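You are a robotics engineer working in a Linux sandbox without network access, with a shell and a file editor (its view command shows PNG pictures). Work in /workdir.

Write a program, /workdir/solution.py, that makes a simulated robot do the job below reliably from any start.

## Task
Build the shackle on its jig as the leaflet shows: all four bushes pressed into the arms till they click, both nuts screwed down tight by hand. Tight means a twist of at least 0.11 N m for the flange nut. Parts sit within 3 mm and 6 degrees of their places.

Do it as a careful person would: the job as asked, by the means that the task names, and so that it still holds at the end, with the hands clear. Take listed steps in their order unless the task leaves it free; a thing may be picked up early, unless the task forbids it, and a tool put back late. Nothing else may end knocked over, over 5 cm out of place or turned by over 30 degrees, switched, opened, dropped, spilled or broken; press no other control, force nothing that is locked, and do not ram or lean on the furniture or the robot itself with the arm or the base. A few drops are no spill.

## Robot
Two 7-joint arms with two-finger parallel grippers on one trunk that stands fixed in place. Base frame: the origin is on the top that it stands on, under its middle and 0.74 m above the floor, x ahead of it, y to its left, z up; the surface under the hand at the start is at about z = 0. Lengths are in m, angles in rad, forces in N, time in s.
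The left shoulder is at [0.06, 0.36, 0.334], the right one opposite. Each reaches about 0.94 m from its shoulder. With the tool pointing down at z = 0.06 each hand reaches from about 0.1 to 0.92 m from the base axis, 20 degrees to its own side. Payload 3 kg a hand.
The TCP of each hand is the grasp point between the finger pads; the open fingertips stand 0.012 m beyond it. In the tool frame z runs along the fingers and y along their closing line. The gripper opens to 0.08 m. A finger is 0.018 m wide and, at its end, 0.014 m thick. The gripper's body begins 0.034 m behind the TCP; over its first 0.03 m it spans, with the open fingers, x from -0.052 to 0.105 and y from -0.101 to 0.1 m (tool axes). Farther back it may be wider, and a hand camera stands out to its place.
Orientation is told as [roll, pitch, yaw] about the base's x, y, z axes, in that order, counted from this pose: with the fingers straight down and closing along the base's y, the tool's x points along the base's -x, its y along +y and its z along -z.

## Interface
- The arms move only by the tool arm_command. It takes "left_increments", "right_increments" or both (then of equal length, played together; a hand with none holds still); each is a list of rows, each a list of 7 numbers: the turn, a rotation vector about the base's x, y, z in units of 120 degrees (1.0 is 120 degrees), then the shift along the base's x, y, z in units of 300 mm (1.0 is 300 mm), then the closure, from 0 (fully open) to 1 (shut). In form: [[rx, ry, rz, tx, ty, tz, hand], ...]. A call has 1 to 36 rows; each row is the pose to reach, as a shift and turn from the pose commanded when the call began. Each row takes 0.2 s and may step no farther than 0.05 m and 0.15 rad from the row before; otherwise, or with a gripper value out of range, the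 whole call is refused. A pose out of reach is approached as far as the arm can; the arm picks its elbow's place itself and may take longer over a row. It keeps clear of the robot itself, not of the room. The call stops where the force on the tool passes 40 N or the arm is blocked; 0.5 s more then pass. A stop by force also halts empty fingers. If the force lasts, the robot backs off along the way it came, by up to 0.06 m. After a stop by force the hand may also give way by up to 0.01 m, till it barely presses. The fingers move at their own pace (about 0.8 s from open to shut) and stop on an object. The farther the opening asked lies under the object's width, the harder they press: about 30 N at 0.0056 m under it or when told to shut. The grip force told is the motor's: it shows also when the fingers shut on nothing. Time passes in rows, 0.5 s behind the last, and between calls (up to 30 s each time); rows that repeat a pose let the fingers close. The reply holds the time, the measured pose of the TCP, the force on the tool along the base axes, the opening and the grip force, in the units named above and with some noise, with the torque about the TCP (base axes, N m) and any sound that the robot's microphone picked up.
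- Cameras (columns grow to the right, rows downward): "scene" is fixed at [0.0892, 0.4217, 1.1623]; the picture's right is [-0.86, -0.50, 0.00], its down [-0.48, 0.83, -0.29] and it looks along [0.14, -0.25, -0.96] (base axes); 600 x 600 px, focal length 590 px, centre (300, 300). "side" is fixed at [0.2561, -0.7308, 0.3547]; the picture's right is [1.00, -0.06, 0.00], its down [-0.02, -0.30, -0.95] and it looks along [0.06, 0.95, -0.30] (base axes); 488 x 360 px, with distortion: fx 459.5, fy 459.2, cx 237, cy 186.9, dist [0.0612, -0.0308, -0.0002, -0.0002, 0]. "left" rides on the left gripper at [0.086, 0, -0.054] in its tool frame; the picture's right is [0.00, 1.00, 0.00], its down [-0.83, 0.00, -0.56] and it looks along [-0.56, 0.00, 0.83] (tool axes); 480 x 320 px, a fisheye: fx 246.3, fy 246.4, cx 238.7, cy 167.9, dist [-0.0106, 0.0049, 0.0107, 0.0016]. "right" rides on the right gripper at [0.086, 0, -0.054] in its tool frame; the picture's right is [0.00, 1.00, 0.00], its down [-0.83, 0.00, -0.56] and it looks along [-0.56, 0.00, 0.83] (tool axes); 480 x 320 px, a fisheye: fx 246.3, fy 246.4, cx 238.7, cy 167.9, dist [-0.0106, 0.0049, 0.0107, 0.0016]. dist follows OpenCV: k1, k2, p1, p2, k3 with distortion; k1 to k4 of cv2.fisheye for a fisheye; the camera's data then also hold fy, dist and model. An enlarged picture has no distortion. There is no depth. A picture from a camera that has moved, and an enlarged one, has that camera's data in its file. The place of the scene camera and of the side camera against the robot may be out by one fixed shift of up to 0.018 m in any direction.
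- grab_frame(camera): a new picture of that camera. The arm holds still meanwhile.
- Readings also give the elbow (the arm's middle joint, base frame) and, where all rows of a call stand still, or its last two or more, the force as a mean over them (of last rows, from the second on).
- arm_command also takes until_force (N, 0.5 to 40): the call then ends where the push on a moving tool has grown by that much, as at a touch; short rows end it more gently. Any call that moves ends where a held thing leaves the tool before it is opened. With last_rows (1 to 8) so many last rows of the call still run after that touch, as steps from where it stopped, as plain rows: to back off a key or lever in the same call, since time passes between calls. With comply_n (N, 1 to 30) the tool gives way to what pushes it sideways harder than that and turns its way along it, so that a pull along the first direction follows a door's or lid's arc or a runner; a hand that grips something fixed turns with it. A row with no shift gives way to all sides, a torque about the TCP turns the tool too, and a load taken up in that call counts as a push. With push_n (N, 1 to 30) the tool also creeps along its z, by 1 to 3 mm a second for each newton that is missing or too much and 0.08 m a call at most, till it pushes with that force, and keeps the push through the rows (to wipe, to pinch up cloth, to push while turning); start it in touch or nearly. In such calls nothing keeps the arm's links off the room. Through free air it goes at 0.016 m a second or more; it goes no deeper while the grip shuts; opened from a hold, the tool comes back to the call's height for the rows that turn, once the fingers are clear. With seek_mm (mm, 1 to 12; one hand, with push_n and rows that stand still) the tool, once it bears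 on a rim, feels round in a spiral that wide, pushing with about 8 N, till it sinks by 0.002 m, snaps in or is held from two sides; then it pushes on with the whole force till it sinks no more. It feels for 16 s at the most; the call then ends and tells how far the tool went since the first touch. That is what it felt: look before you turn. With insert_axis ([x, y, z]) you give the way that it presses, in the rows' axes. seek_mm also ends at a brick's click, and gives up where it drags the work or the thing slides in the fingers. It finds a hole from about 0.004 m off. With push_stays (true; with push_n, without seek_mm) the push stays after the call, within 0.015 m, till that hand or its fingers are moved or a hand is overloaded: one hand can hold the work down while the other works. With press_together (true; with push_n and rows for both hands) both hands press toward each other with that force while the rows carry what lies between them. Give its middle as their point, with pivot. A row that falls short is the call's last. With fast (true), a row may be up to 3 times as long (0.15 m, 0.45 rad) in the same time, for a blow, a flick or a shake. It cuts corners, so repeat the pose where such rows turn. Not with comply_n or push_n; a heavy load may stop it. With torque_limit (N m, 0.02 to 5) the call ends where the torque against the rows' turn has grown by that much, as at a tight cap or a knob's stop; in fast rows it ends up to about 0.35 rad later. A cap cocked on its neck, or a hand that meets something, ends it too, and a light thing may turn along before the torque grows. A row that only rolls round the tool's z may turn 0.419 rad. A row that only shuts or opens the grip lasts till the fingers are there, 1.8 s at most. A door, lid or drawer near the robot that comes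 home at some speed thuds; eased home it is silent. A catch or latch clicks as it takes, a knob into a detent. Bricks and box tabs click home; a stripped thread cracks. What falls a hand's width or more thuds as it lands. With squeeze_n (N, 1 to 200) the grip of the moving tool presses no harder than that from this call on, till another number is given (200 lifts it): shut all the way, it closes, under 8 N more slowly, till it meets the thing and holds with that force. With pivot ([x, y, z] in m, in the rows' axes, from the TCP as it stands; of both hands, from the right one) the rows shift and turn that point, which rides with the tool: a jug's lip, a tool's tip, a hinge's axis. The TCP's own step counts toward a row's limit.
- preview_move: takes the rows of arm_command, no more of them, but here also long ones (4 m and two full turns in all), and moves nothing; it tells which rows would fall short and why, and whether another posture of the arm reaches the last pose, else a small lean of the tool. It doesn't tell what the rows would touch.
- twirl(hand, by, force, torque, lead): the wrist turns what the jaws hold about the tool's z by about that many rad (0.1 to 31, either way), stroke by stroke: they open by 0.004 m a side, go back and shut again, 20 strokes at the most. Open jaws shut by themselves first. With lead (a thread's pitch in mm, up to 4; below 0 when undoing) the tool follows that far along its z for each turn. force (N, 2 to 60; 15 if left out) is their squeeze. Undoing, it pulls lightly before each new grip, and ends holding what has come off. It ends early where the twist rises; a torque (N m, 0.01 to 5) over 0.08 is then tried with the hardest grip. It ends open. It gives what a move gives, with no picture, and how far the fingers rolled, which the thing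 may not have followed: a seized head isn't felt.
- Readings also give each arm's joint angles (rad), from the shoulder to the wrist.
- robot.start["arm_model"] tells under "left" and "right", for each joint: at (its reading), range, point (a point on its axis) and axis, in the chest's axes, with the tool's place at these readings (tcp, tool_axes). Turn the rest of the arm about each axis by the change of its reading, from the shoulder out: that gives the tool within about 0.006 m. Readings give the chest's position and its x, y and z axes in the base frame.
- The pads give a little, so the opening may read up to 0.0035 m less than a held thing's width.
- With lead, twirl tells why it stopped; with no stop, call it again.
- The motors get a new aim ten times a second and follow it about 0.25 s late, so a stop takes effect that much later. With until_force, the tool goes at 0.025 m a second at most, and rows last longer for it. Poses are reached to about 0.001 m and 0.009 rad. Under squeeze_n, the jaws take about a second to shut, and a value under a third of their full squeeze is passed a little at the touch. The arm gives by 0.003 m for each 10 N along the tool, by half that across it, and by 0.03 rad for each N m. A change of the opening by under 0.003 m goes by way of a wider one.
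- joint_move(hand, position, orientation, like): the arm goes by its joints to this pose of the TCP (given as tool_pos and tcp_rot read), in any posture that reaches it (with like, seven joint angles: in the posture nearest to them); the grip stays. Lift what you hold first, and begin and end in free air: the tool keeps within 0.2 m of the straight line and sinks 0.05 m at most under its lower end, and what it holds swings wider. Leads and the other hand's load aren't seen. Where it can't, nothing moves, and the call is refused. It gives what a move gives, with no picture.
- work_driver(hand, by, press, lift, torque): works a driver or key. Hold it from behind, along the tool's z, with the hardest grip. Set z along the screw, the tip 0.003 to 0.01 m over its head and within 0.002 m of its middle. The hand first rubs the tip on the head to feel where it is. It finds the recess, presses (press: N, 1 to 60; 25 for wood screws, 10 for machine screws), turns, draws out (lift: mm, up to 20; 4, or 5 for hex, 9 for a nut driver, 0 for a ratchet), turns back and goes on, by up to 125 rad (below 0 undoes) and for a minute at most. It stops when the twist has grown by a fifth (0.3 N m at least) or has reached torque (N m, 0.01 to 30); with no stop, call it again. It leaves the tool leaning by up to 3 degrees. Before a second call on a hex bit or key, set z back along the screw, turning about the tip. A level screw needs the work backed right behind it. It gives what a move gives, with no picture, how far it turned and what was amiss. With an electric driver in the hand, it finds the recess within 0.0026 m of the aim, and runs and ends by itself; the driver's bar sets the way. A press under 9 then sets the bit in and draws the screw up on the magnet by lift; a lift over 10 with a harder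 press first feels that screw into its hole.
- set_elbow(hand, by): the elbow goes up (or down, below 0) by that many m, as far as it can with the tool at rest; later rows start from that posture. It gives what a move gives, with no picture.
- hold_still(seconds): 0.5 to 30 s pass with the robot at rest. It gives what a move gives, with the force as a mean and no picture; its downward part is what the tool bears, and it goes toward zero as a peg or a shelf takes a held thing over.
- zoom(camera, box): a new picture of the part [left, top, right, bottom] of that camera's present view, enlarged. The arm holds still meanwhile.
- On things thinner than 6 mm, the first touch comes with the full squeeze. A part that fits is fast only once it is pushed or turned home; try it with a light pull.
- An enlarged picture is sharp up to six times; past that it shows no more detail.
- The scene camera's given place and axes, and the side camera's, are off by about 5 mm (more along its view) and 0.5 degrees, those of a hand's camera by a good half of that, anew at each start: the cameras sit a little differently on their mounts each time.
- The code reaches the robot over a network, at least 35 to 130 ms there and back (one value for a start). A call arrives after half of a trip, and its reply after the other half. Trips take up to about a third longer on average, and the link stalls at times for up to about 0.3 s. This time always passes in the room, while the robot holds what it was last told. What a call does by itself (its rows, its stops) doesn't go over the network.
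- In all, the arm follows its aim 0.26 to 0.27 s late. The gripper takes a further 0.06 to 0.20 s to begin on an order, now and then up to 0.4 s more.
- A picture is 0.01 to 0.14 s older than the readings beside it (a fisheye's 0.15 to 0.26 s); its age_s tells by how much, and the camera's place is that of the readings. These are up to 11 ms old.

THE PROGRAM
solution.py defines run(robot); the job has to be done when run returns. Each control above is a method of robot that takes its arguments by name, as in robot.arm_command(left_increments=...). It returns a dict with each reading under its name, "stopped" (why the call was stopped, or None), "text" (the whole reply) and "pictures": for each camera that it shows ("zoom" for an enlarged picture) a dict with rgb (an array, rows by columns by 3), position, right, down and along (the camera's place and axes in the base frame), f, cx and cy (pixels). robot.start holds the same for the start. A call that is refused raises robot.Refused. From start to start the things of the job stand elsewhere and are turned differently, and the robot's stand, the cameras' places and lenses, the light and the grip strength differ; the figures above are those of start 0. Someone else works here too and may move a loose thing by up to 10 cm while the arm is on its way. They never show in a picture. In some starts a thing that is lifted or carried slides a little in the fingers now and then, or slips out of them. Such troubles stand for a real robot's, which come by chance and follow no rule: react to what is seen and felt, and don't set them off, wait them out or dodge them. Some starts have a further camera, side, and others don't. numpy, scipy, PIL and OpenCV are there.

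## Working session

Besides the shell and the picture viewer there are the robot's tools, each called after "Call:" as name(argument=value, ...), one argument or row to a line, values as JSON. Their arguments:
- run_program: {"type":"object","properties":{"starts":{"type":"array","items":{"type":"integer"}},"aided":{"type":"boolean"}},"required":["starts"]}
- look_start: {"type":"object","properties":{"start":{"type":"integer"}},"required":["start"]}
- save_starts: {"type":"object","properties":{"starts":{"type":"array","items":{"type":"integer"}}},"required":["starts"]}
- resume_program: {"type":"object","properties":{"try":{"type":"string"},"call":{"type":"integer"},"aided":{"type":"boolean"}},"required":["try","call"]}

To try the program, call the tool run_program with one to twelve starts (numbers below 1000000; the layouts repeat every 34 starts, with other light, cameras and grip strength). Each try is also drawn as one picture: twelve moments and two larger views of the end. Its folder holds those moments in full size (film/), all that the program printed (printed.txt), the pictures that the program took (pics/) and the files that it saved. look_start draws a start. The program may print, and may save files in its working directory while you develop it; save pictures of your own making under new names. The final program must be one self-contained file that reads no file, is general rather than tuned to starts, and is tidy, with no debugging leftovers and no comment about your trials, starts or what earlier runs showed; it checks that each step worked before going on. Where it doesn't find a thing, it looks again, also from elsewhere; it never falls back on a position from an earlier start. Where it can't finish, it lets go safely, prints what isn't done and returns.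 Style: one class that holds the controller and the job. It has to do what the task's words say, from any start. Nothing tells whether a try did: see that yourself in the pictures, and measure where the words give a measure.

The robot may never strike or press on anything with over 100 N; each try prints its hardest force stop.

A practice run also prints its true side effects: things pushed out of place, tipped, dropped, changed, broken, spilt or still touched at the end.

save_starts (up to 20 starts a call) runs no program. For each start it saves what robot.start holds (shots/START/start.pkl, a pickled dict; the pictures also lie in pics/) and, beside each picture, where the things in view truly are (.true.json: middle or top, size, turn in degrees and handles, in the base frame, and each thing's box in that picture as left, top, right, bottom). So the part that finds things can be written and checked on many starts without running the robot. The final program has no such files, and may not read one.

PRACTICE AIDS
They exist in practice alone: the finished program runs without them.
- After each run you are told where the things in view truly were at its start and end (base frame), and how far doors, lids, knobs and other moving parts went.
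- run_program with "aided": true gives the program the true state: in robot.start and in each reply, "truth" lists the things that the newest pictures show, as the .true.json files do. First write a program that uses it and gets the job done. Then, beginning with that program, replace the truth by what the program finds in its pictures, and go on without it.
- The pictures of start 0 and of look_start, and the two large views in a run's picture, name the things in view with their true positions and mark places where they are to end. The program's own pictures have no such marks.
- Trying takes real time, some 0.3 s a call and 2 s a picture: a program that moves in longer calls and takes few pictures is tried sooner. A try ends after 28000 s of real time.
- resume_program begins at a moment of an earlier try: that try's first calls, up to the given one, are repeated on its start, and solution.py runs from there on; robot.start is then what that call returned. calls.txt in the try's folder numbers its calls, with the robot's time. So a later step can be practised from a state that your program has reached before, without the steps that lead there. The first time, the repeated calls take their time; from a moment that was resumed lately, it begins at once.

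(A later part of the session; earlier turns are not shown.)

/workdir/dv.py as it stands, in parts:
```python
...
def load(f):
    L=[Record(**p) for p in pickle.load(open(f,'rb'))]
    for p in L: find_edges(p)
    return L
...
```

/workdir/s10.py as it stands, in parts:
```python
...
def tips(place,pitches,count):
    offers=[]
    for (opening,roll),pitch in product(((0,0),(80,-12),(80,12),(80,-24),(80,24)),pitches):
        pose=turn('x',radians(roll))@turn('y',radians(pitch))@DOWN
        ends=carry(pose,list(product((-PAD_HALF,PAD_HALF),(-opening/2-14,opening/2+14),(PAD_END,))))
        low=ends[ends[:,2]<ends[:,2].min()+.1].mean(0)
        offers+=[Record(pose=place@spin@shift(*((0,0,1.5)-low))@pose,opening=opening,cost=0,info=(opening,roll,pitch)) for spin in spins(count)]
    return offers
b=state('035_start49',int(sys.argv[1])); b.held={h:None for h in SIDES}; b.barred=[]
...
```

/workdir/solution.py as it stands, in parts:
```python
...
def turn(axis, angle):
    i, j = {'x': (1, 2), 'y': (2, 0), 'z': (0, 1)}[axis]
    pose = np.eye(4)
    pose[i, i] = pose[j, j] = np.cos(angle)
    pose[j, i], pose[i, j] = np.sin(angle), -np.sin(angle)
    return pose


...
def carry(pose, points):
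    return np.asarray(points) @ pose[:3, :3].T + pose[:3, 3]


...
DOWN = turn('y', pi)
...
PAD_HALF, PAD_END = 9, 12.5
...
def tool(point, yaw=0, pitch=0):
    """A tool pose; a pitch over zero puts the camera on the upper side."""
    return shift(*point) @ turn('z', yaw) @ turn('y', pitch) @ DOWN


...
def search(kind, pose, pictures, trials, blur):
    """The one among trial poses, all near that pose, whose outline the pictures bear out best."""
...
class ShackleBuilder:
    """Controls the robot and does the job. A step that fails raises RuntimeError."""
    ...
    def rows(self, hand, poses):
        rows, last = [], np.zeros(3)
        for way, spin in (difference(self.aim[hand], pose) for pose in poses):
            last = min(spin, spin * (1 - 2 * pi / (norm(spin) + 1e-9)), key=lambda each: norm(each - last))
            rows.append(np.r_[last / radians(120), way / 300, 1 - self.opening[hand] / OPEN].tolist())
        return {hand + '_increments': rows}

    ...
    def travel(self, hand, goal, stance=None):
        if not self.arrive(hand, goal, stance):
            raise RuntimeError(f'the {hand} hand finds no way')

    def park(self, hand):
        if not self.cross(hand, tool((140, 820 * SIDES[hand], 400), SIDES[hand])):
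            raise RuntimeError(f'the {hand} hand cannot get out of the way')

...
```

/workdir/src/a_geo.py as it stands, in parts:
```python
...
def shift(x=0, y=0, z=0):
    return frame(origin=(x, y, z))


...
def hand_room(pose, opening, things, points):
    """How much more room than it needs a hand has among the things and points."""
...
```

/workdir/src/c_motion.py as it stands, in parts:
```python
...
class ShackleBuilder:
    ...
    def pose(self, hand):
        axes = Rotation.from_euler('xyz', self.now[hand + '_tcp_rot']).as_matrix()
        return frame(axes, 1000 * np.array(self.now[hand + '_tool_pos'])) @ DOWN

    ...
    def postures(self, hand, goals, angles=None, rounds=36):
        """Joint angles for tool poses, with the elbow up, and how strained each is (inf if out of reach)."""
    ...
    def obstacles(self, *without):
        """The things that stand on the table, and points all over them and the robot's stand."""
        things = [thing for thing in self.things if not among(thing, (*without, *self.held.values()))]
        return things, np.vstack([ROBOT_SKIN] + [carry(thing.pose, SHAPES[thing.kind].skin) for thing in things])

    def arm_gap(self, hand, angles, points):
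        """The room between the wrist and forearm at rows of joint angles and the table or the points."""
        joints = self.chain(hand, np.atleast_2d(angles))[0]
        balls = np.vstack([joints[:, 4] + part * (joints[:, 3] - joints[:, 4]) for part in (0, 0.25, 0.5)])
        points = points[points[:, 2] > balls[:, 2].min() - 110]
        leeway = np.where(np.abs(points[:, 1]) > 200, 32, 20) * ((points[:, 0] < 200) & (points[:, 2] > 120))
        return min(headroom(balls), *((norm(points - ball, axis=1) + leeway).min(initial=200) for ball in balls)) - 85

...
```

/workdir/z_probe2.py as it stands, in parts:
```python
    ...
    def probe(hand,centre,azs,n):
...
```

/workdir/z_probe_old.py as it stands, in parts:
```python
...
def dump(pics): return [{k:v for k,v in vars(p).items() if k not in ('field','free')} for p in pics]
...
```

```bash
cd /workdir && cat src/b_vision.py
```

```text
# ---------------------------------------------------------------- edges in pictures

RAY = np.r_[0.6:12:0.7, 12:110:2.4].astype('f4')


def project(picture, points):
    """The pixels of points given in the camera's frame."""
    return points[..., :2] / np.maximum(points[..., 2:], 1) * picture.f + picture.centre


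def sample(image, pixels):
    grid = np.clip(pixels, -9, 9999).astype('f4').reshape(-1, pixels.shape[-2], 2)
    return cv2.remap(image, grid, None, cv2.INTER_LINEAR).reshape(pixels.shape[:-1] + image.shape[2:])


def find_edges(picture, without_hand=True):
    """Gives a picture its edge field (normals at doubled angle) and its crests.

    Its mask is 0 where the hand hides the view, 1 where a known thing explains it and 2 elsewhere.
    """
    image = cv2.GaussianBlur(np.log(picture.rgb.astype('f4') + 25), (0, 0), 1)
    across, down = (cv2.Sobel(image, cv2.CV_32F, *order) / 8 for order in ((1, 0), (0, 1)))
    field = np.dstack([(across * across - down * down).sum(2), 2 * (across * down).sum(2)])
    strength = np.sqrt(norm(field, axis=2, keepdims=True))
    picture.faint = 0.006 + 2 * float(np.median(strength))
    picture.field = field / (strength + 1e-6)
    angle = np.arctan2(field[..., 1], field[..., 0]) / 2
    pixels, normals = np.indices(angle.shape, 'f4')[::-1].transpose(1, 2, 0), np.dstack([np.cos(angle), np.sin(angle)])
    strength = strength[..., 0]
    picture.crest = (strength >= sample(strength, pixels + normals)) & (strength > sample(strength, pixels - normals))
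    picture.free = np.pad(np.full(np.subtract(field.shape[:2], 6), 2, 'u1'), 3)
    blank(picture, (fingers(picture.width) + HAND_BODY[:1]) * without_hand, picture.tool, 0)
    return picture


def blank(picture, solids, pose, mark=1, filled=True):
    """Takes solids, or only their rims, out of what a picture is searched for."""
    placed, mask = inv(picture.camera) @ pose, np.full_like(picture.free, 2)
    for solid in solids:
        rims = [np.c_[corners(solid), [z] * solid.sides] if solid.sides else rim(solid, z, solid.a / 3)[:, :3]
                for z in (solid.low, solid.high)]
        rims = np.clip(project(picture, carry(placed, rims)), -9999, 9999).round().astype('i4')
        if filled:
            rims = [cv2.convexHull(np.vstack(rims))]
            cv2.fillConvexPoly(mask, rims[0], mark)
        cv2.polylines(mask, list(rims), True, mark, 4 if filled else 2)
    picture.free = np.minimum(picture.free, mask)
    picture.field[mask < 2] = 0
    picture.sharp = None


def explain(pictures, thing):
    """Takes a known thing out of the pictures; of a plate only the rim, as parts may lie on it."""
    model, plates = SHAPES[thing.kind], int(thing.kind in PLATES)
    for picture in pictures:
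        blank(picture, model.solids[:plates], thing.pose, filled=False)
        blank(picture, [*model.solids[plates:], *model.marks], thing.pose)


def ridges(picture, blur):
    """The crests of the edge field, strong and faint ones alike, each widened by that many pixels."""
    strength = np.hypot(picture.field[..., 0], picture.field[..., 1])
    field = picture.field * (picture.crest * strength / (strength * strength + picture.faint ** 2))[..., None]
    return cv2.GaussianBlur(field, (0, 0), blur) * np.float32(2.5 * blur)


def outline(model, picture, placed):
    """The model's edge points that a picture shows, with the model placed so in the camera's frame."""
    eye, edges = inv(placed)[:3, 3], [model.edges]
    for solid in model.solids:
        if not solid.sides and not solid.hole:
            way = eye[:2] - (solid.x, solid.y)
            for side in (-1, 1):
                angle = np.arctan2(way[1], way[0]) + side * np.arccos(min(1, solid.a / (norm(way) + 1e-6)))
                spot = (solid.x + solid.a * np.cos(angle), solid.y + solid.a * np.sin(angle))
                edges.append(line((*spot, solid.low), (*spot, solid.high), model.step))
    edges = np.vstack(edges)
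    edges = edges[sample(picture.free, project(picture, carry(placed, edges[:, :3]))) > 0]
    rays = eye - edges[:, :3]
    rays /= norm(rays, axis=1, keepdims=True)
    steep = np.abs((rays * edges[:, 3:]).sum(1)) < 0.93
    points, rays = edges[steep, None, :3].astype('f4'), rays[steep, None].astype('f4')
    return edges[steep][(distance(model.solids, points + RAY[:, None] * rays) > -0.3).all(1)]


def trace(picture, edges, placed):
    """Pixels and unit normals of edge points, for one pose in the camera's frame or a stack of them."""
    axes, origin = np.swapaxes(placed[..., :3, :3], -1, -2), placed[..., None, :3, 3]
    pixels = project(picture, edges[:, :3] @ axes + origin)
    along = project(picture, (edges[:, :3] + 0.1 * edges[:, 3:]) @ axes + origin) - pixels
    return pixels, along[..., ::-1] * (-1, 1) / (norm(along, axis=-1, keepdims=True) + 1e-9)


def response(field, pixels, normals):
    """How strongly the field shows edges with these normals at these pixels."""
    found, u, v = sample(field, pixels), normals[..., 0], normals[..., 1]
    return found[..., 0] * (u * u - v * v) + found[..., 1] * 2 * u * v


def match(picture, pixels, normals, reach):
    """For each point, how far along its normal the likeliest edge lies, and how clear that edge is."""
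    step = max(0.5, reach / 30)
    offsets = step * np.arange(-np.ceil(reach / step) - 1, np.ceil(reach / step) + 2)
    profile = np.maximum(0, response(picture.field, pixels[:, None] + offsets[:, None] * normals[:, None],
                                     normals[:, None]))
    before, here, after = profile[:, :-2], profile[:, 1:-1], profile[:, 2:]
    clear = here / (here + picture.faint) * ((here >= before) & (here > after)) * np.exp(-(offsets[1:-1] / reach) ** 2)
    best = np.arange(len(pixels)), clear.argmax(1)
    bend = np.minimum(before[best] - 2 * here[best] + after[best], -1e-9)
    return offsets[1:-1][best[1]] + step * np.clip((before[best] - after[best]) / (2 * bend), -0.5, 0.5), clear[best]


def fit(kinds, pictures, place, spread, reaches, start=0):
    """Fits things, one for each picture, to the edges of the pictures.

    place(values) gives the thing's pose in each camera's frame; the values are expected to lie within
    spread of zero. Edges are sought within each of the reaches in turn. Returns the values.
    """
    spread = np.array(spread, float)
    values, unit = start + 0 * spread, np.eye(len(spread))
    for count, reach in enumerate(reaches):
        poses = place(values)
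        varied = [place(values + 1e-3 * spread * row) for row in unit]
        if count % 3 == 0:
            outlines = [outline(SHAPES[kind], picture, pose) for kind, picture, pose in zip(kinds, pictures, poses)]
        rows = []
        for i, (picture, edges) in enumerate(zip(pictures, outlines)):
            if len(edges) > 5:
                wide = max(1.6, reach * picture.f / max(poses[i][2, 3], 50))
                pixels, normals = trace(picture, edges, poses[i])
                moved = np.array([project(picture, carry(each[i], edges[:, :3])) for each in varied]) - pixels
                offsets, clear = match(picture, pixels, normals, wide)
                rows.append(np.c_[offsets, clear, np.full(len(edges), wide), (moved * normals).sum(2).T * 1e3])
        if not rows:
            break
        rows = np.vstack(rows)
        offsets, clear, wide, effect = rows[:, 0], rows[:, 1], rows[:, 2], rows[:, 3:]
        step = np.zeros(len(values))
        for tight in (1, 2, 3, 3):
            weight = clear / (1 + ((effect @ step - offsets) * tight / wide) ** 2) ** 2 / wide ** 2
            step = np.linalg.solve(effect.T @ (weight[:, None] * effect) + unit,
                                   effect.T @ (weight * offsets) - values / spread)
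        values = values + step * spread
    return values


def clearness(kind, pose, pictures):
    """How clearly the pictures show a thing at a pose, from 0 to about 1: by its outline, a nut also by its brass."""
    total, count = 0, len(SHAPES[kind].edges) / 3
    for picture in pictures:
        placed = inv(picture.camera) @ pose
        edges = outline(SHAPES[kind], picture, placed)
        if len(edges) > 5:
            if picture.sharp is None:
                picture.sharp = ridges(picture, max(1.1, 0.35 * picture.f / max(placed[2, 3], 80)))
            pixels, normals = trace(picture, edges, placed)
            total += np.minimum(1, response(picture.sharp, pixels, normals)).sum()
            count += sample(picture.free, pixels).sum() / 2
            if kind == 'nut':
                red, _, blue = sample(picture.rgb, pixels).T
                total += 0.3 * (blue < 0.45 * red).sum() - 0.08 * len(edges)
    return total / count


def refine(kind, pose, pictures, spread, reaches, pivot=None):
    """Fits a thing's pose, which may shift along and turn about the pivot's axes by about the spread."""
    pivot = shift(*carry(pose, middle(kind))) if pivot is None else pivot
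    views, rest = [inv(picture.camera) @ pivot for picture in pictures], inv(pivot) @ pose

    def place(values):
        moved = nudge(values) @ rest
        return [view @ moved for view in views]

    pose = pivot @ nudge(fit([kind] * len(pictures), pictures, place, spread, reaches)) @ rest
    return Record(kind=kind, pose=pose, clear=clearness(kind, pose, pictures))


def search(kind, pose, pictures, trials, blur):
    """The one among trial poses, all near that pose, whose outline the pictures bear out best."""
    scores = np.zeros(len(trials))
    for picture in pictures:
        view = inv(picture.camera)
        edges = outline(SHAPES[kind], picture, view @ pose)
        if len(edges) > 5:
            field = ridges(picture, max(0.7, blur * picture.f / (view @ pose)[2, 3]))
            edges = edges[::1 + len(edges) // 150]
            scores += response(field, *trace(picture, edges, view @ np.array(trials))).mean(1)
    return trials[scores.argmax()]


def fit_grip(kind, grasp, pictures, with_flats):
    """The grasp that pictures from the holding hand show, though the part may have slid, and how clearly.

    With flats, a bolt's head is looked at too, for how it is turned.
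    """
    hand = pictures[0].tool
    seen, steps = hand @ inv(grasp), np.arange(-8, 8.1, 0.8)
    slides = [hand @ shift(x, 0, z) @ turn('y', angle) @ inv(grasp)
              for x, z, angle in product(steps, steps, radians(range(-12, 13, 3)))]

    def fitted(pose, play, reaches=(2, 1.5, 1, 0.7, 0.5, 0.4, 0.3)):
        return refine(kind, pose, pictures, (play, 0.4, play / 2, 0.004, 0.02 * play, 0.004), reaches, hand)

    stayed, slid = fitted(seen, 1), fitted(search(kind, seen, pictures, slides, 0.6), 10)
    depths = [(inv(pictures[0].camera) @ each.pose @ (*middle(kind), 1))[2] for each in (stayed, slid)]
    best = slid if slid.clear > max(0.26, (1.06 + 0.03 * np.ptp(depths)) * stayed.clear) else stayed
    if with_flats and kind == 'bolt' and not hides_head(grasp):
        best = max((fitted(best.pose @ turn('z', angle), 0.5, (0.8, 0.6, 0.4)) for angle in radians(range(-30, 30, 3))),
                   key=attrgetter('clear'))
    return inv(best.pose) @ hand, best.clear


def fit_mounts(jig, pictures, overview):
    """How the cameras sit on the hands and where the jig is.

    The pictures show the jig's two sockets in turn; those of the overview show the finger pads too.
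    """
    sockets = np.array([(x, 0, SOCKET_TOP, 1) for x in ENDS] * (len(pictures) // 2))
    seen = [inv(picture.camera) @ search('jig', jig, [picture], shifted(jig, 16, 1.3), 0.9) for picture in pictures]
    spread = np.r_[5, 5, 0.01, 1e-5, 1e-5, 0.02, (3, 3, 6, 0.005, 0.005, 0.005) * 2]
    pictures = pictures + showing(overview, jig[:3, 3], 0)
    pads = [(find_edges(Record(**vars(picture)), False), np.diag((1, side, 1, 1)) @ shift(y=picture.width / 2))
            for picture, side in product(overview, (-1, 1))
            if showing([picture], carry(picture.tool, (0, side * picture.width / 2, 0)), -5)]

    def mounts(values):
        return {hand: MOUNT @ nudge(row) for hand, row in zip(SIDES, values[6:].reshape(2, 6))}

    def place(values):
        mount, pose = mounts(values), jig @ nudge(values[:6])
        return ([inv(picture.tool @ mount[picture.hand]) @ pose for picture in pictures]
                + [inv(mount[picture.hand]) @ pad for picture, pad in pads])

    def misses(scaled):
        ours, theirs = (np.einsum('nij,nj->ni', poses[:len(seen)], sockets) for poses in (place(scaled * spread), seen))
        return np.r_[500 * (ours[:, :2] / ours[:, 2:3] - theirs[:, :2] / theirs[:, 2:3]).ravel(), scaled]

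    values, kinds = least_squares(misses, 0 * spread, loss='soft_l1').x * spread, ['jig'] * len(pictures)
    values = fit(kinds, pictures, place, spread, (3, 2.5, 2, 1.5, 1), values)
    values = fit(kinds + ['pad'] * len(pads), pictures + [picture for picture, _ in pads], place, spread,
                 (3, 2.5, 2, 1.5, 1, 1, 0.7, 0.5, 0.5), values)
    return mounts(values), jig @ nudge(values[:6])


def shifted(pose, reach, step):
    """The pose at all places of a level grid round it."""
    steps = np.arange(-reach, reach + step / 2, step)
    return [shift(x, y) @ pose for x, y in product(steps, steps)]


def showing(pictures, point, radius):
    """Those of the pictures that show something within that radius of a point."""
    def shows(picture):
        local = carry(inv(picture.camera), point)
        return local[2] > 0 and np.abs(project(picture, local) - 240).max() < 240 + radius * picture.f / local[2]
    return [picture for picture in pictures if shows(picture)]


# ---------------------------------------------------------------- searching the table

FLAT = (3, 3, 1e-3, 1e-5, 1e-5, 0.2)
LOOSE = (3, 3, 3, 0.1, 0.1, 0.2)
CELL, LEVEL, BORDER = 2, 4, 110
AREA = np.array(((20, -700), (620, 700)))


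def edge_maps(pictures):
    """From pictures taken straight down: gives, for a level and one of 8 directions, a map of its edges."""
    size = (AREA[1] - AREA[0]) // CELL + 2 * BORDER
    sources, maps = [], {}
    for picture in pictures:
        shrink = picture.camera[2, 3] / picture.f / CELL
        angle = 2 * np.arctan2(picture.camera[1, 0], picture.camera[0, 0])
        mixing = np.array(((np.cos(angle), np.sin(angle)), (np.sin(angle), -np.cos(angle))), 'f4')
        layers = np.dstack([ridges(picture, 0.7 / shrink) @ mixing, picture.free / np.float32(2)])
        sources.append((picture, shrink, cv2.resize(layers, None, fx=shrink, fy=shrink, interpolation=cv2.INTER_AREA)))

    def level_maps(level):
        total = np.zeros((*size, 3), 'f4')
        grid = np.array(((0, CELL, AREA[0, 0] - CELL * BORDER), (CELL, 0, AREA[0, 1] - CELL * BORDER),
                         (0, 0, level * LEVEL), (0, 0, 1)), float)
        for picture, shrink, layers in sources:
            u, v = (picture.centre + 0.5) * shrink - 0.5
            warp = np.array(((picture.f * shrink, 0, u), (0, picture.f * shrink, v), (0, 0, 1)))
            warp = warp @ inv(picture.camera)[:3] @ grid
            ends = np.array(list(product((0, len(layers)), (0, len(layers)), (1,)))) @ inv(warp).T
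            ends = np.clip(ends[:, :2] / ends[:, 2:], 0, size[::-1]).astype(int)
            (left, top), (right, bottom) = ends.min(0), ends.max(0)
            if left < right and top < bottom:
                total[top:bottom, left:right] += cv2.warpPerspective(
                    layers, warp @ ((1, 0, left), (0, 1, top), (0, 0, 1)), (right - left, bottom - top),
                    flags=cv2.INTER_LINEAR | cv2.WARP_INVERSE_MAP)
        u, v = (100 * total[..., i] / (total[..., 2] + 0.3) for i in (0, 1))
        return [np.clip(cv2.addWeighted(u, np.cos(a), v, np.sin(a), 0), -30, 90).astype('i1')
                for a in np.arange(8) * pi / 4]

    def get(level, direction):
        if level not in maps:
            maps[level] = level_maps(level)
        return maps[level][direction]

    return get


def top_edges(kind, rest):
    """The edges that a thing resting so shows from above, in the axes of its support."""
    overhead = Record(f=1, centre=np.array((2, 2)), free=np.ones((5, 5), 'u1'))
    edges = outline(SHAPES[kind], overhead, inv(shift(z=3000) @ DOWN) @ rest)
    edges = np.c_[carry(rest, edges[:, :3]), edges[:, 3:] @ rest[:3, :3].T]
    taken = np.unique(np.round(edges[:, :2] / SHAPES[kind].step), axis=0, return_inverse=True)[1].ravel()
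    order = np.argsort(-edges[:, 2], kind='stable')
    edges = edges[np.sort(order[np.unique(taken[order], return_index=True)[1]])]
    edges = edges[edges[:, 2] < 108]
    return edges[np.linspace(0, len(edges) - 1, min(len(edges), 90)).astype(int)]


def scan(maps, kind, rest, heights, yaws, count):
    """The likeliest poses, each with its score, of a thing that rests so on one of the heights."""
    size = (AREA[1] - AREA[0]) // CELL
    edges, poses = top_edges(kind, rest), []
    best, which = np.zeros(size, 'i2'), np.zeros(size, 'i2')
    for height, yaw in product(heights, yaws):
        pose = shift(z=height) @ turn('z', yaw)
        points = np.round(carry(pose, edges[:, :3]) / (CELL, CELL, LEVEL)).astype(int) + (BORDER, BORDER, 0)
        directions = np.round((np.arctan2(edges[:, 4], edges[:, 3]) + yaw + pi / 2) * 8 / pi).astype(int) % 8
        total = np.zeros(size, 'i2')
        for (i, j, level), direction in zip(points, directions):
            total += maps(level, direction)[i:i + size[0], j:j + size[1]]
        which[total > best] = len(poses)
        best = np.maximum(best, total)
        poses.append(pose @ rest)
    peaks = np.argwhere((best == cv2.dilate(best, np.ones((11, 11), 'u1'))) & (best > 0))
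    peaks = peaks[np.argsort(-best[tuple(peaks.T)])[:count]]
    return [(best[i, j] / 100 / len(edges), shift(*(AREA[0] + CELL * np.array((i, j)))) @ poses[which[i, j]])
            for i, j in peaks]


def rest(kind, axis, degrees, heights, span, step, spread=FLAT):
    return Record(kind=kind, pose=grounded(kind, turn(axis, radians(degrees))), heights=heights, spread=spread,
                  yaws=radians(np.arange(0, span, step)))


KIT = {'bolt': 2, 'arm': 2, 'bush': 4, 'spacer': 1, 'nut': 2}
PLATES = ('jig', 'bolt board', 'spacer board')
TOPS = (0, PLATE)
LONG_PARTS = [rest('arm', 'y', 0, (0, PLATE, 20), 180, 3), rest('spacer', 'y', 0, TOPS, 180, 3, LOOSE),
              rest('spacer', 'y', 7, (0,), 360, 3, LOOSE)]
ROUND_PARTS = [rest('bolt', 'y', 0, TOPS, 60, 15), rest('bush', 'y', 0, TOPS, 1, 1), rest('bush', 'y', 180, TOPS, 1, 1),
               rest('nut', 'y', 0, TOPS, 60, 10), rest('nut', 'y', 180, TOPS, 60, 15)]
TIPPED_PARTS = ([rest('bolt', 'y', 95, TOPS, 360, 4, LOOSE), rest('arm', 'y', 7, TOPS, 360, 3, LOOSE),
                 rest('arm', 'x', 90, TOPS, 180, 3, LOOSE), rest('spacer', 'x', 90, TOPS, 180, 3, LOOSE)]
                + [rest('bush', 'y', degrees, TOPS, 360, 15, LOOSE) for degrees in (35, 66, 90, 145)]
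                + [rest('nut', 'y', degrees, TOPS, 360, 15, LOOSE) for degrees in (45, 105, 140)])


def lies_at_rest(kind, pose, things):
    """Whether a part touches the table or one of the things without reaching into any."""
    points = carry(pose, SHAPES[kind].skin)
    room = np.minimum(gaps(points, things), distance(ROBOT, points) + 12)
    return -4 < room.min() < 3.5 and (room < -1.5).mean() < 0.08


def find_parts(pictures, known, wanted):
    """Finds up to so many parts of each kind among the known things, the clearest first."""
    found, wanted = [], dict(wanted)
    for picture in pictures:
        blank(picture, ROBOT, np.eye(4))
    for thing in known:
        explain(pictures, thing)
    for rests, least in ((LONG_PARTS, 0.36), (ROUND_PARTS, 0.36), (LONG_PARTS + ROUND_PARTS + TIPPED_PARTS, 0.15)):
        maps, offers = edge_maps(pictures), []
        for way in (each for each in rests if wanted.get(each.kind)):
            poses = [pose for _, pose in scan(maps, way.kind, way.pose, way.heights, way.yaws, 24)
                     if lies_at_rest(way.kind, pose, known + found)]
            for pose in poses[:wanted[way.kind] + 3]:
                views = showing(pictures, carry(pose, middle(way.kind)), 25)
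                offers.append((refine(way.kind, pose, views, way.spread, (3, 2, 1.5, 1, 1)), views))
        for offer, views in sorted(offers, key=lambda pair: -pair[0].clear):
            if (offer.clear > least and wanted[offer.kind] and lies_at_rest(offer.kind, offer.pose, known + found)
                    and clearness(offer.kind, offer.pose, views) > 0.85 * offer.clear):
                wanted[offer.kind] -= 1
                found.append(offer)
                explain(pictures, offer)
    return found
```

```bash
cd /workdir && cat s10.py; echo ------; cat s11.py; echo -----; cat dv.py; echo ----; cat sh.py; echo ----; cat s5.py; cat tru.py; cat ed.py
```

```text
from q1 import *
def tips(place,pitches,count):
    offers=[]
    for (opening,roll),pitch in product(((0,0),(80,-12),(80,12),(80,-24),(80,24)),pitches):
        pose=turn('x',radians(roll))@turn('y',radians(pitch))@DOWN
        ends=carry(pose,list(product((-PAD_HALF,PAD_HALF),(-opening/2-14,opening/2+14),(PAD_END,))))
        low=ends[ends[:,2]<ends[:,2].min()+.1].mean(0)
        offers+=[Record(pose=place@spin@shift(*((0,0,1.5)-low))@pose,opening=opening,cost=0,info=(opening,roll,pitch)) for spin in spins(count)]
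    return offers
b=state('035_start49',int(sys.argv[1])); b.held={h:None for h in SIDES}; b.barred=[]
keep=[t for t in b.things if not b.loose(t)]
for board in (1,0):
  b.things=[t for t in keep if board or 'board' not in t.kind]
  for z in (13,20):
    for r in (88,95,103,112):
        P=shift(60+r*np.cos(-.25),360+r*np.sin(-.25),z); ob=b.obstacles(); t0=time.time()
        O=tips(P,range(-50,71,10),24)
        S=list(islice(merge(*(b.stances(h,O,ob,60,True) for h in SIDES),key=COST),3))
        print('board',board,'z',z,'r',r,[(s.hand[0],s.info,round(s.cost,1),round(float(hand_room(s.pose,s.opening,*ob)),1)) for s in S],round(time.time()-t0))
------
import sys; sys.argv=['',558]
src=open('s10.py').read().split('for board in')[0]; exec(src)
from s2 import parts
b.things=[t for t in keep if 'board' not in t.kind]; ob=b.obstacles()
for r in (103,95):
  P=shift(60+r*np.cos(-.25),360+r*np.sin(-.25),20)
  O=tips(P,range(50,76,5),24); R=[parts(o.pose,o.opening,*ob) for o in O]
  for i in np.argsort([-x[0].min() for x in R])[:6]:
    o=O[i]; A,S=b.postures('left',[o.pose]); A2,S2=b.postures('right',[o.pose]); print(r,o.info,R[i][0],R[i][1].round(),round(float(hand_room(o.pose,o.opening,*ob)),1),S,S2,round(b.arm_gap('left',A[0],ob[1])))
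-----
import sys,pickle,time,glob,os
exec(''.join(open(f).read() for f in sorted(glob.glob('/workdir/src/[a-e]_*.py'))))
from tru import truth
np.set_printoptions(precision=2,suppress=True,linewidth=170)
def load(f):
    L=[Record(**p) for p in pickle.load(open(f,'rb'))]
    for p in L: find_edges(p)
    return L
def draw(p,things,S=480,crop=None):
    im=p.rgb[:,:,::-1].copy(); k=S/480
    im=cv2.resize(im,None,fx=k,fy=k,interpolation=cv2.INTER_CUBIC)
    for t in things:
        T=inv(p.camera)@t.pose; E=outline(SHAPES[t.kind],p,T)
        for u,v in (project(p,carry(T,E[:,:3]))+.5)*k-.5:
            cv2.circle(im,(int(u*16),int(v*16)),12,(0,255,0) if t.kind!='nut' else (255,0,255),-1,cv2.LINE_AA,4)
    return im
def grid(ims,n,f='/workdir/v/a.png'):
    while len(ims)%n: ims.append(0*ims[0])
    cv2.imwrite(f,np.vstack([np.hstack(ims[i:i+n]) for i in range(0,len(ims),n)]))
def yaw(T): return np.degrees(np.arctan2(T[1,0],T[0,0]))
def pic(run,n):
    d=pickle.load(open(f'/workdir/runs/{run}/pic{n}.pkl','rb')); p=Record(**d); p.rgb=cv2.imdecode(p.png,1); find_edges(p); p.things=[Record(**t) for t in p.things]; return p
def state(run,n):
    b=ShackleBuilder(Record(start=pickle.load(open('/workdir/shots/8/start.pkl','rb')))); vars(b).update(pickle.load(open(f'/workdir/runs/{run}/state{n}.pkl','rb'))); return b
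----
# sh.py run:n[r] ...  (r = raw, no overlay)
from dv import *
ims=[]; S=int(sys.argv[1]); cols=int(sys.argv[2])
for a in sys.argv[3:]:
    if ':' in a: run,a=a.split(':')
    p=pic(run,a.rstrip('r')); im=draw(p,[] if a[-1]=='r' else [t for t in p.things if t.kind in KIT or t.kind=='jig'],S); cv2.putText(im,a,(3,14),0,.5,(0,0,255)); ims.append(im)
grid(ims,cols)
----
from q1 import *
for run,n,k,x in (('030_start7',307,'spacer',461),('030_start19',413,'bush',198),('030_start27',598,'bush',173),('030_start27',255,'spacer',0),('030_start30',127,'bolt',258)):
    b=state(run,n); b.held={h:None for h in SIDES}; b.barred=[]
    p=min((t for t in b.things if t.kind==k and b.loose(t)),key=lambda t:abs(t.pose[0,3]-x))
    show(b,p,run); t0=time.time()
    try: o=b.plan_drag(p,seat_of(b,k)); st,way=o.stance,o.way; print('  drag',st.hand,round(np.degrees(lean(st.pose@DOWN))),st.pose[:3,2],round(st.cost,1),way[:2,3],round(time.time()-t0))
    except AttributeError as e: print('  ',e,round(time.time()-t0))
import json,glob
def truth(s):
    T={}
    for k in (s%34,s%34+34):
      for f in glob.glob(f'/workdir/shots/{k}/pics/*.true.json'):
        for t in json.load(open(f))['things']:
            if not any(n==t['name'] and sum(abs(a-b) for a,b in zip(c,t['centre']))<.005 for n,c in T): T[(t['name'],tuple(t['centre']))]=t
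    return list(T.values())
def sub(f,a,b):
    f='/workdir/src/'+f; s=open(f).read(); assert s.count(a)==1,(f,a,s.count(a)); open(f,'w').write(s.replace(a,b))
def cut(f,a,b,new):
    f='/workdir/src/'+f; s=open(f).read(); i=s.index(a); j=s.index(b,i); open(f,'w').write(s[:i]+new+s[j:])
```

View /workdir/start0/pics/000_scene.png

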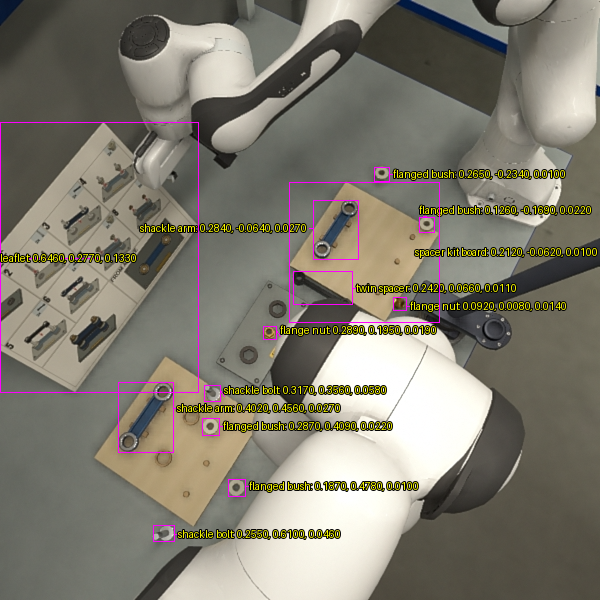

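```bash
cd /workdir && cat s2.py q1.py; cat > s12.py <<'E'
import sys; sys.argv=['',558]
src=open('s10.py').read().split('for board in')[0]; exec(src)
from s2 import parts
for board in (1,0):
 b.things=[t for t in keep if board or 'board' not in t.kind]; ob=b.obstacles()
 for r,z in ((103,13),(103,20),(95,13)):
  P=shift(60+r*np.cos(-.25),360+r*np.sin(-.25),z)
  O=tips(P,range(30,76,5),36); R=[hand_room(o.pose,o.opening,*ob) for o in O]
  print('board',board,'r',r,'z',z)
  for i in np.argsort([-x for x in R])[:5]:
    o=O[i]; A,S=b.postures('left',[o.pose,o.pose@shift(z=-60)]); 
    print('  ',o.info,np.round(o.pose[:3,2],2),round(float(R[i]),1),S,round(b.arm_gap('left',A[0],ob[1])),[round(float(hand_room(q,o.opening,*ob)),1) for q in [o.pose@shift(z=-k) for k in (12,30,60)]+[shift(z=12)@o.pose]])
E
python s12.py
```

```text
from dv import *
def parts(pose, opening, things, points):
    hull = carry(pose, HAND_SKIN)
    local = carry(inv(pose), points[points[:, 2] > min(hull[:, 2].min(), pose[2, 3] - 30) - 25])
    local = local[(np.abs(local - (25, 0, -125)) < (115, 130, 170)).all(1)].astype('f4')
    tips = carry(pose, list(product((-PAD_HALF, PAD_HALF), np.outer((-1, 1), opening / 2 + np.array((0, 7, 15))).ravel(),(PAD_END,))))
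    near = [thing for thing in things if norm(thing.pose[:2, 3] - pose[:2, 3]) < 200 and pose[2, 3] < 150]
    d=distance(HAND_BODY, local); f=distance(fingers(opening), local)
    return np.array((headroom(hull) - 4, d.min(initial=30) - 4, 2 * f.min(initial=30) - 2, 8 * gaps(tips, near).min() - 6)), carry(pose,local[d.argmin()]),carry(pose,local[f.argmin()])
if __name__=='__main__':
  for run,n,k,x in (('030_start7',307,'spacer',461),('030_start19',413,'bush',198),('030_start27',598,'bush',173)):
    b=state(run,n); b.held={h:None for h in SIDES}
    p=min((t for t in b.things if t.kind==k),key=lambda t:abs(t.pose[0,3]-x)); ob=b.obstacles(p)
    W=[(g,p.pose@g.grasp) for g in grips(k,p.pose)]; W=[w for w in W if w[1][2,2]<-.45]
    R=[parts(P,g.width+SLACK,*ob) for g,P in W]
    print(run,p.pose[:3,3])
    for i in np.argsort([-r[0].min() for r in R])[:6]: print(R[i][0],R[i][1].round(),R[i][2].round(),'tilt',round(np.degrees(lean(W[i][1]@DOWN))),W[i][1][:3,2],W[i][0].width)
from dv import *
def seat_of(b,k): return b.jig@shift(55 if k in('bolt','bush','nut') else 0,0,dict(bolt=12,arm=24,bush=26,spacer=46,nut=90)[k])
def show(b,p,a=''):
    seat=seat_of(b,p.kind); t0=time.time(); o=b.plan_pick(p,seat,{})
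    if not o: print(a,p.kind,p.pose[:3,3],'FAIL',round(time.time()-t0,1)); return
    A=(o.hand,p,o.grip); st=b.seating(*A,seat); m='D%.1f'%st.cost if st else 'S' if b.staging(*A) else 'H' if b.meeting(*A,seat) else 'M'
    print(a,p.kind,p.pose[:3,3],round(np.degrees(lean(p.pose))),o.hand,'tilt',round(np.degrees(lean(o.pose@DOWN))),'rel',round(np.degrees(lean(o.grip.grasp@DOWN))),'w',o.grip.width,round(o.cost,1),m,round(time.time()-t0,1),'s',flush=True)
    return o
if __name__=='__main__':
  for a in sys.argv[1:]:
    run,n,k=a.split(':'); b=state(run,n); b.held={h:None for h in SIDES}
    for p in b.things:
        if p.kind==k and b.loose(p): show(b,p,a)
board 1 r 103 z 13
   (80, 24, 60) [-0.87  0.2  -0.46] 1.6 [0.29 0.03] 89 [-2.4, -11.0, -22.7, -7.1]
   (80, 12, 60) [-0.87  0.1  -0.49] 1.3 [0.32 0.03] 87 [2.6, -4.4, -5.4, -4.5]
   (80, 12, 60) [-0.83  0.25 -0.49] 0.2 [0.28 0.04] 90 [1.1, -12.9, -23.2, -4.1]
   (80, 12, 60) [-0.87 -0.05 -0.49] -0.7 [0.39 0.01] 82 [4.1, 4.1, 17.2, -5.0]
   (80, 12, 55) [-0.73  0.39 -0.56] -1.8 [0.64 0.11] 75 [-0.0, -3.8, -12.5, -5.0]
board 1 r 103 z 20
   (80, 12, 60) [-0.83  0.25 -0.49] 4.2 [0.32 0.04] 88 [1.6, -12.7, -20.4, -8.0]
   (80, 24, 60) [-0.82  0.35 -0.46] 1.3 [0.32 0.04] 88 [1.6, -12.7, -23.5, -7.0]
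   (80, 12, 60) [-0.87  0.1  -0.49] 1.3 [0.37 0.03] 85 [1.5, -3.6, -4.0, -8.2]
   (80, 12, 65) [-0.91 -0.07 -0.41] 1.0 [0.14 0.01] 90 [2.7, 2.7, 18.7, -6.8]
   (80, 12, 65) [-0.88  0.24 -0.41] 0.9 [0.09 0.04] 52 [-1.4, -14.1, -23.5, -6.0]
board 1 r 95 z 13
   (80, 24, 60) [-0.87  0.2  -0.46] -0.8 [0.42 0.03] 82 [0.4, -6.0, -20.2, -13.5]
   (80, 12, 65) [-0.88  0.24 -0.41] -2.0 [0.12 0.04] 48 [-2.0, -6.7, -23.2, -9.6]
   (80, -12, 70) [-0.53  0.78 -0.33] -2.0 [0.13 0.01] 37 [-8.2, -11.6, -20.5, -2.0]
   (80, 24, 60) [-0.65  0.61 -0.46] -2.2 [0.43 0.07] 84 [-16.5, -23.9, -11.1, -2.2]
   (0, 0, 60) [-0.87  0.   -0.5 ] -2.4 [0.36 0.02] 44 [-3.7, -16.7, -23.5, -2.4]
board 0 r 103 z 13
   (80, 12, 60) [-0.83  0.25 -0.49] 4.2 [0.28 0.04] 90 [1.9, -12.9, -23.2, -4.1]
   (80, 12, 65) [-0.91  0.09 -0.41] 3.9 [0.08 0.02] 66 [2.7, -4.4, -5.4, -3.5]
   (80, 12, 65) [-0.88  0.24 -0.41] 2.8 [0.08 0.04] 47 [-2.6, -12.4, -23.4, -3.1]
   (80, 12, 60) [-0.87  0.1  -0.49] 2.6 [0.32 0.03] 87 [2.6, -4.4, -5.4, -4.5]
   (80, -24, 60) [-0.87 -0.2  -0.46] 2.2 [0.31 0.06] 90 [-1.1, -2.4, -1.8, -4.9]
board 0 r 103 z 20
   (80, 12, 65) [-0.91  0.09 -0.41] 5.4 [0.1  0.02] 71 [1.7, -3.6, -4.0, -6.3]
   (80, 12, 60) [-0.83  0.25 -0.49] 4.2 [0.32 0.04] 88 [1.6, -12.7, -20.4, -8.0]
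   (80, 12, 65) [-0.88  0.24 -0.41] 3.8 [0.09 0.04] 52 [-1.4, -14.1, -23.5, -6.0]
   (80, -24, 60) [-0.87 -0.2  -0.46] 3.0 [0.36 0.06] 88 [3.1, 3.1, 3.6, -8.5]
   (80, 12, 70) [-0.94  0.07 -0.33] 2.7 [0.03 0.02] 65 [1.2, -3.7, -4.0, -4.4]
board 0 r 95 z 13
   (80, 12, 65) [-0.88  0.24 -0.41] 4.5 [0.12 0.04] 48 [1.0, -6.7, -23.2, -9.6]
   (80, 12, 65) [-0.91  0.09 -0.41] 4.5 [0.14 0.03] 67 [5.1, -0.6, -3.5, -9.3]
   (80, 24, 60) [-0.87  0.2  -0.46] -0.8 [0.42 0.03] 82 [0.4, -6.0, -20.2, -13.5]
   (80, -24, 65) [-0.91 -0.17 -0.39] -1.4 [0.16 0.06] 38 [-4.8, -10.0, -10.1, -11.9]
   (80, 12, 70) [-0.94  0.07 -0.33] -1.6 [0.03 0.02] 61 [0.1, -1.4, -3.5, -7.3]
```

```bash
cd /workdir && ls; ls runs | tail -30; ls runs/031*; cat runs/031*/printed.txt | head -50; cat src/z_run.py
```

```text
__pycache__
c1.py
c2.py
c3.py
c4.py
cal.npy
cal_left.npy
dv.py
e1.py
ed.py
eng0.py
f1.py
fitjig.py
fitparts.py
g1.py
g2.py
g3.py
g4.py
g5.py
g6.py
g7.py
g8.py
lib0.py
mk.sh
mo0.py
mont.py
mos.py
mount8.pkl
mt.py
n1.py
n2.py
near.pkl
p1.py
p2.py
p3.py
p4.py
pics
q1.py
q2.py
q3.py
q4.py
q5.py
q6.py
r1.py
r2.py
r3.py
runs
s1.py
s10.py
s11.py
s12.py
s2.py
s3.py
s4.py
s5.py
s6.py
s7.py
s8.py
s9.py
sh.py
shots
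solution.py
src
start0
t1.py
t2.py
t3.py
t4.py
t5.py
t6.py
t7.py
t8.py
tab.py
tru.py
v
z_drag.py
z_probe2.py
z_probe_old.py
z_run_main.py
029_start20
029_start25
029_start28
029_start3
029_start33
029_start8
030_start11
030_start19
030_start22
030_start23
030_start27
030_start30
030_start4
030_start5
030_start6
030_start7
031_start8
032_start7
033_start7
034_start7
035_start43
035_start44
035_start46
035_start47
035_start48
035_start49
035_start53
035_start61
035_start64
035_start68
calls.txt
film
film.png
pics
printed.txt
probe.pkl
solution.py
473
def run(robot):
    b, resumed = builder(robot)
    try: b.build()
    except Exception: say(traceback.format_exc()); print('CRASH')
    import resource
    print(b.now['time'], round(time.process_time()), resource.getrusage(resource.RUSAGE_SELF).ru_maxrss // 1024, 'MB')
```

```bash
cd /workdir && cat z_probe2.py; echo ----; cat z_drag.py; python - <<'E'
import pickle
d=pickle.load(open('runs/031_start8/probe.pkl','rb')); print(type(d),len(d)); print(d[:3] if isinstance(d,list) else list(d.items())[:3])
E
```

```text
import pickle,re
def run(robot):
    b=ShackleBuilder(robot); out=[]; rng=np.random.default_rng(0)
    def first(hand,poses):
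        t=robot.preview_move(**b.rows(hand,poses))['text']
        m=re.search(r'\(row (\d+): ([^;]*);',t)
        return (int(m.group(1))-1,m.group(2)) if 'would fall short' in t and m else (None,'')
    def probe(hand,centre,azs,n):
        for i in range(n):
            az=radians(rng.uniform(*azs)); z=rng.choice((15,25,35)); d=np.array((np.cos(az),np.sin(az),0))
            spin=rng.choice((0,180,0,180,90,-90,rng.uniform(-180,180),rng.uniform(-180,180))); tilt=rng.uniform(0,60); side=rng.uniform(-.6,.6)*rng.integers(2)
            R=turn('z',az+side)@turn('y',radians(tilt))@turn('z',radians(spin))@DOWN
            if R[2,2]>0 or R[:2,2]@d[:2]>0.01: R=turn('z',az+side)@turn('y',-radians(tilt))@turn('z',radians(spin))@DOWN
            b.opening[hand]=rng.choice((20,40))
            P=lambda r: shift(*(np.array((*centre,z))+r*d))@R
            rs=np.arange(300,50,-8); lead=[shift(z=100)@P(330)]
            k,why=first(hand,lead+[P(r) for r in rs])
            if k is None or k<2: out.append((hand,centre,None,why)); continue
            fine=np.arange(rs[k-2],rs[k-2]-12,-1)
            j,why2=first(hand,lead+[P(r) for r in rs[:k-1:2]]+[P(r) for r in fine])
            j=None if j is None else j-1-len(rs[:k-1:2])
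            if j is not None and j>=0: out.append((hand,centre,P(fine[j]),why2,b.opening[hand]))
        b.opening[hand]=80
    b.park('left'); b.travel('right',tool((420,-300,250)))
    probe('right',(60,-360),(-50,80),260); probe('right',(0,0),(-60,10),140); probe('right',(60,360),(-80,0),100)
    pickle.dump(out,open('probe.pkl','wb')); print(len(out))
----

def run(robot):
    b,_=builder(robot); b.now=robot.start; h='right'; b.reckon_anew(h); b.opening[h]=0
    def where():
        r=robot.grab_frame(camera='right'); t=[t for t in r['truth']['things' ] if 'twin' in t['name']] if isinstance(r['truth'],dict) else [t for t in r['truth'] if 'twin' in t['name']]
        return (1000*np.array(t[0]['centre']),t[0]['yaw']) if t else None
    b.glide(h,[shift(z=50)@b.aim[h]],pace=12); R=b.aim[h][:3,:3]
    for name,way,pace,opts,press,pitch in (('p2',(-30,50),4,dict(push_n=2),0,0),('p4slow',(0,-50),1.5,dict(push_n=4),0,0),('pos',(0,50),4,dict(until_force=15),.7,0),
          ('p3 tilt',(0,-50),3,dict(push_n=3),0,.35),('p3 tilt',(0,50),3,dict(push_n=3),0,.35),('pos side',(30,0),2,dict(until_force=15),.5,0),('p2 side',(-30,0),2,dict(push_n=2),0,0),('p2',(0,-50),2,dict(push_n=2),0,0),('p1',(0,50),2,dict(push_n=1),0,0),('pos',(0,-50),2,dict(until_force=15),0,0)):
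        c,y=where(); P=shift(c[0],c[1],20)@frame(R)@turn('y',pitch)@shift(PAD_HALF*np.sign(pitch),0,-PAD_END)
        b.glide(h,[shift(z=40)@P,shift(z=8)@P],pace=12); t=b.feel(h,shift(z=-6)@P,2); p0=b.pose(h)[:3,3]
        ok=b.glide(h,[shift(*way,-press)@b.aim[h]],pace=pace,**opts); f=b.force(h); p1=b.pose(h)[:3,3]; st=b.now['stopped']
        b.glide(h,[shift(z=50)@b.pose(h)],pace=12); c2,y2=where()
        print(name,way,'touch',not t,'z',round(p0[2],1),'hand',p1-p0,'part',c2-c,y2-y,f,(st or '')[:70])
<class 'list'> 473
[('right', (60, -360), array([[  -0.31751118,   -0.87617214,   -0.36264175,  167.58645048],
       [  -0.57716891,    0.48199833,   -0.65920684, -290.65192379],
       [   0.75237139,    0.        ,   -0.65873917,   25.        ],
       [   0.        ,    0.        ,    0.        ,    1.        ]]), "the arm would meet the robot's body", np.int64(40)), ('right', (60, -360), None, "the arm would meet the robot's body"), ('right', (60, -360), array([[-5.97707077e-03,  9.20347508e-01, -3.91055930e-01,
         1.91229278e+02],
       [ 9.99982137e-01,  5.50108045e-03, -2.33741072e-03,
        -4.47993617e+02],
       [-8.87663789e-17, -3.91062915e-01, -9.20363948e-01,
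         1.50000000e+01],
       [ 0.00000000e+00,  0.00000000e+00,  0.00000000e+00,
         1.00000000e+00]]), "the arm would meet the robot's body", np.int64(40))]
```

```bash
cd /workdir && cat > z_probe3.py <<'E'

import pickle,re
def run(robot):
    b=ShackleBuilder(robot); out=[]; hand='right'
    def first(poses):
        t=robot.preview_move(**b.rows(hand,poses))['text']
        m=re.search(r'\(row (\d+): ([^;]*);',t)
        return (int(m.group(1))-1,m.group(2)) if 'would fall short' in t and m else (None,'')
    b.park('left'); b.travel('right',tool((380,-360,250),0,0.8))
    az=0.25; d=np.array((np.cos(az),np.sin(az),0))
    for (opening,roll),pitch,side in product(((0,0),(80,12),(80,-24),(80,0)),(-28,45,55,65,75,90),(-30,-15,0,15,30)):
      for z in ((15,) if pitch<90 else (30,60)):
        pose=turn('x',radians(roll))@turn('y',radians(pitch))@DOWN
        ends=carry(pose,list(product((-PAD_HALF,PAD_HALF),(-opening/2-14,opening/2+14),(PAD_END,))))
        low=ends[ends[:,2]<ends[:,2].min()+.1].mean(0)
        b.opening[hand]=opening
        P=lambda r: shift(*(np.array((60,-360,z))+r*d))@turn('z',az+radians(side)+pi*(pitch<0))@shift(*-low)@pose
        rs=np.r_[260,200,160,np.arange(140,60,-2.5)]
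        k,why=first([shift(z=100)@P(300)]+[P(r) for r in rs])
        r=rs[k-2] if k and k>1 else None
        out.append((opening,roll,pitch,side,z,r,why,P(r) if r else None))
    pickle.dump(out,open('probe.pkl','wb')); print(len(out))
E
cat src/[a-e]_*.py z_probe3.py | grep -v -E '^\s*(say\(|checkpoint\()' > solution.py; python -m py_compile solution.py
```

```text
(no output)
```

Call:
run_program(
  starts=[8],
)

```text
start 8: the program ran to its end; ended at 19 s after 145 calls; force stops 0; side effects: none; picture: runs/036_start8/film.png
truly, at the start (base frame, m): shackle arm middle [0.352, 0.507, 0.027], turned -80.0 degrees; shackle arm middle [0.442, -0.03, 0.027], turned -87.0 degrees; shackle bolt middle [0.192, 0.238, 0.046], turned -108.0 degrees; shackle bolt middle [0.156, 0.123, 0.046], turned -14.0 degrees; twin spacer middle [0.397, 0.172, 0.011], turned 87.0 degrees; flanged bush middle [0.202, 0.582, 0.022], turned -59.0 degrees; flanged bush middle [0.187, 0.504, 0.022], turned -89.0 degrees; flanged bush middle [0.171, -0.057, 0.01], turned -107.0 degrees; flanged bush middle [0.308, -0.146, 0.022], turned 60.0 degrees; flange nut middle [0.38, 0.317, 0.007], turned 49.0 degrees; flange nut middle [0.221, 0.036, 0.007], turned -19.0 degrees; leaflet middle [0.625, 0.235, 0.133], turned -87.0 degrees; bolt kit board middle [0.281, 0.494, 0.01], turned -80.0 degrees; spacer kit board middle [0.37, -0.033, 0.01], turned -87.0 degrees
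truly, at the end (base frame, m): shackle arm middle [0.352, 0.507, 0.027], turned -80.0 degrees; shackle arm middle [0.442, -0.03, 0.027], turned -87.0 degrees; shackle bolt middle [0.192, 0.238, 0.046], turned -108.0 degrees; shackle bolt middle [0.156, 0.123, 0.046], turned -14.0 degrees; twin spacer middle [0.397, 0.172, 0.011], turned 87.0 degrees; flanged bush middle [0.202, 0.582, 0.022], turned -59.0 degrees; flanged bush middle [0.187, 0.504, 0.022], turned -89.0 degrees; flanged bush middle [0.171, -0.057, 0.01], turned -107.0 degrees; flanged bush middle [0.308, -0.146, 0.022], turned 60.0 degrees; flange nut middle [0.38, 0.317, 0.007], turned 49.0 degrees; flange nut middle [0.221, 0.036, 0.007], turned -19.0 degrees; spacer kit board middle [0.37, -0.033, 0.01], turned -87.0 degrees
140
```

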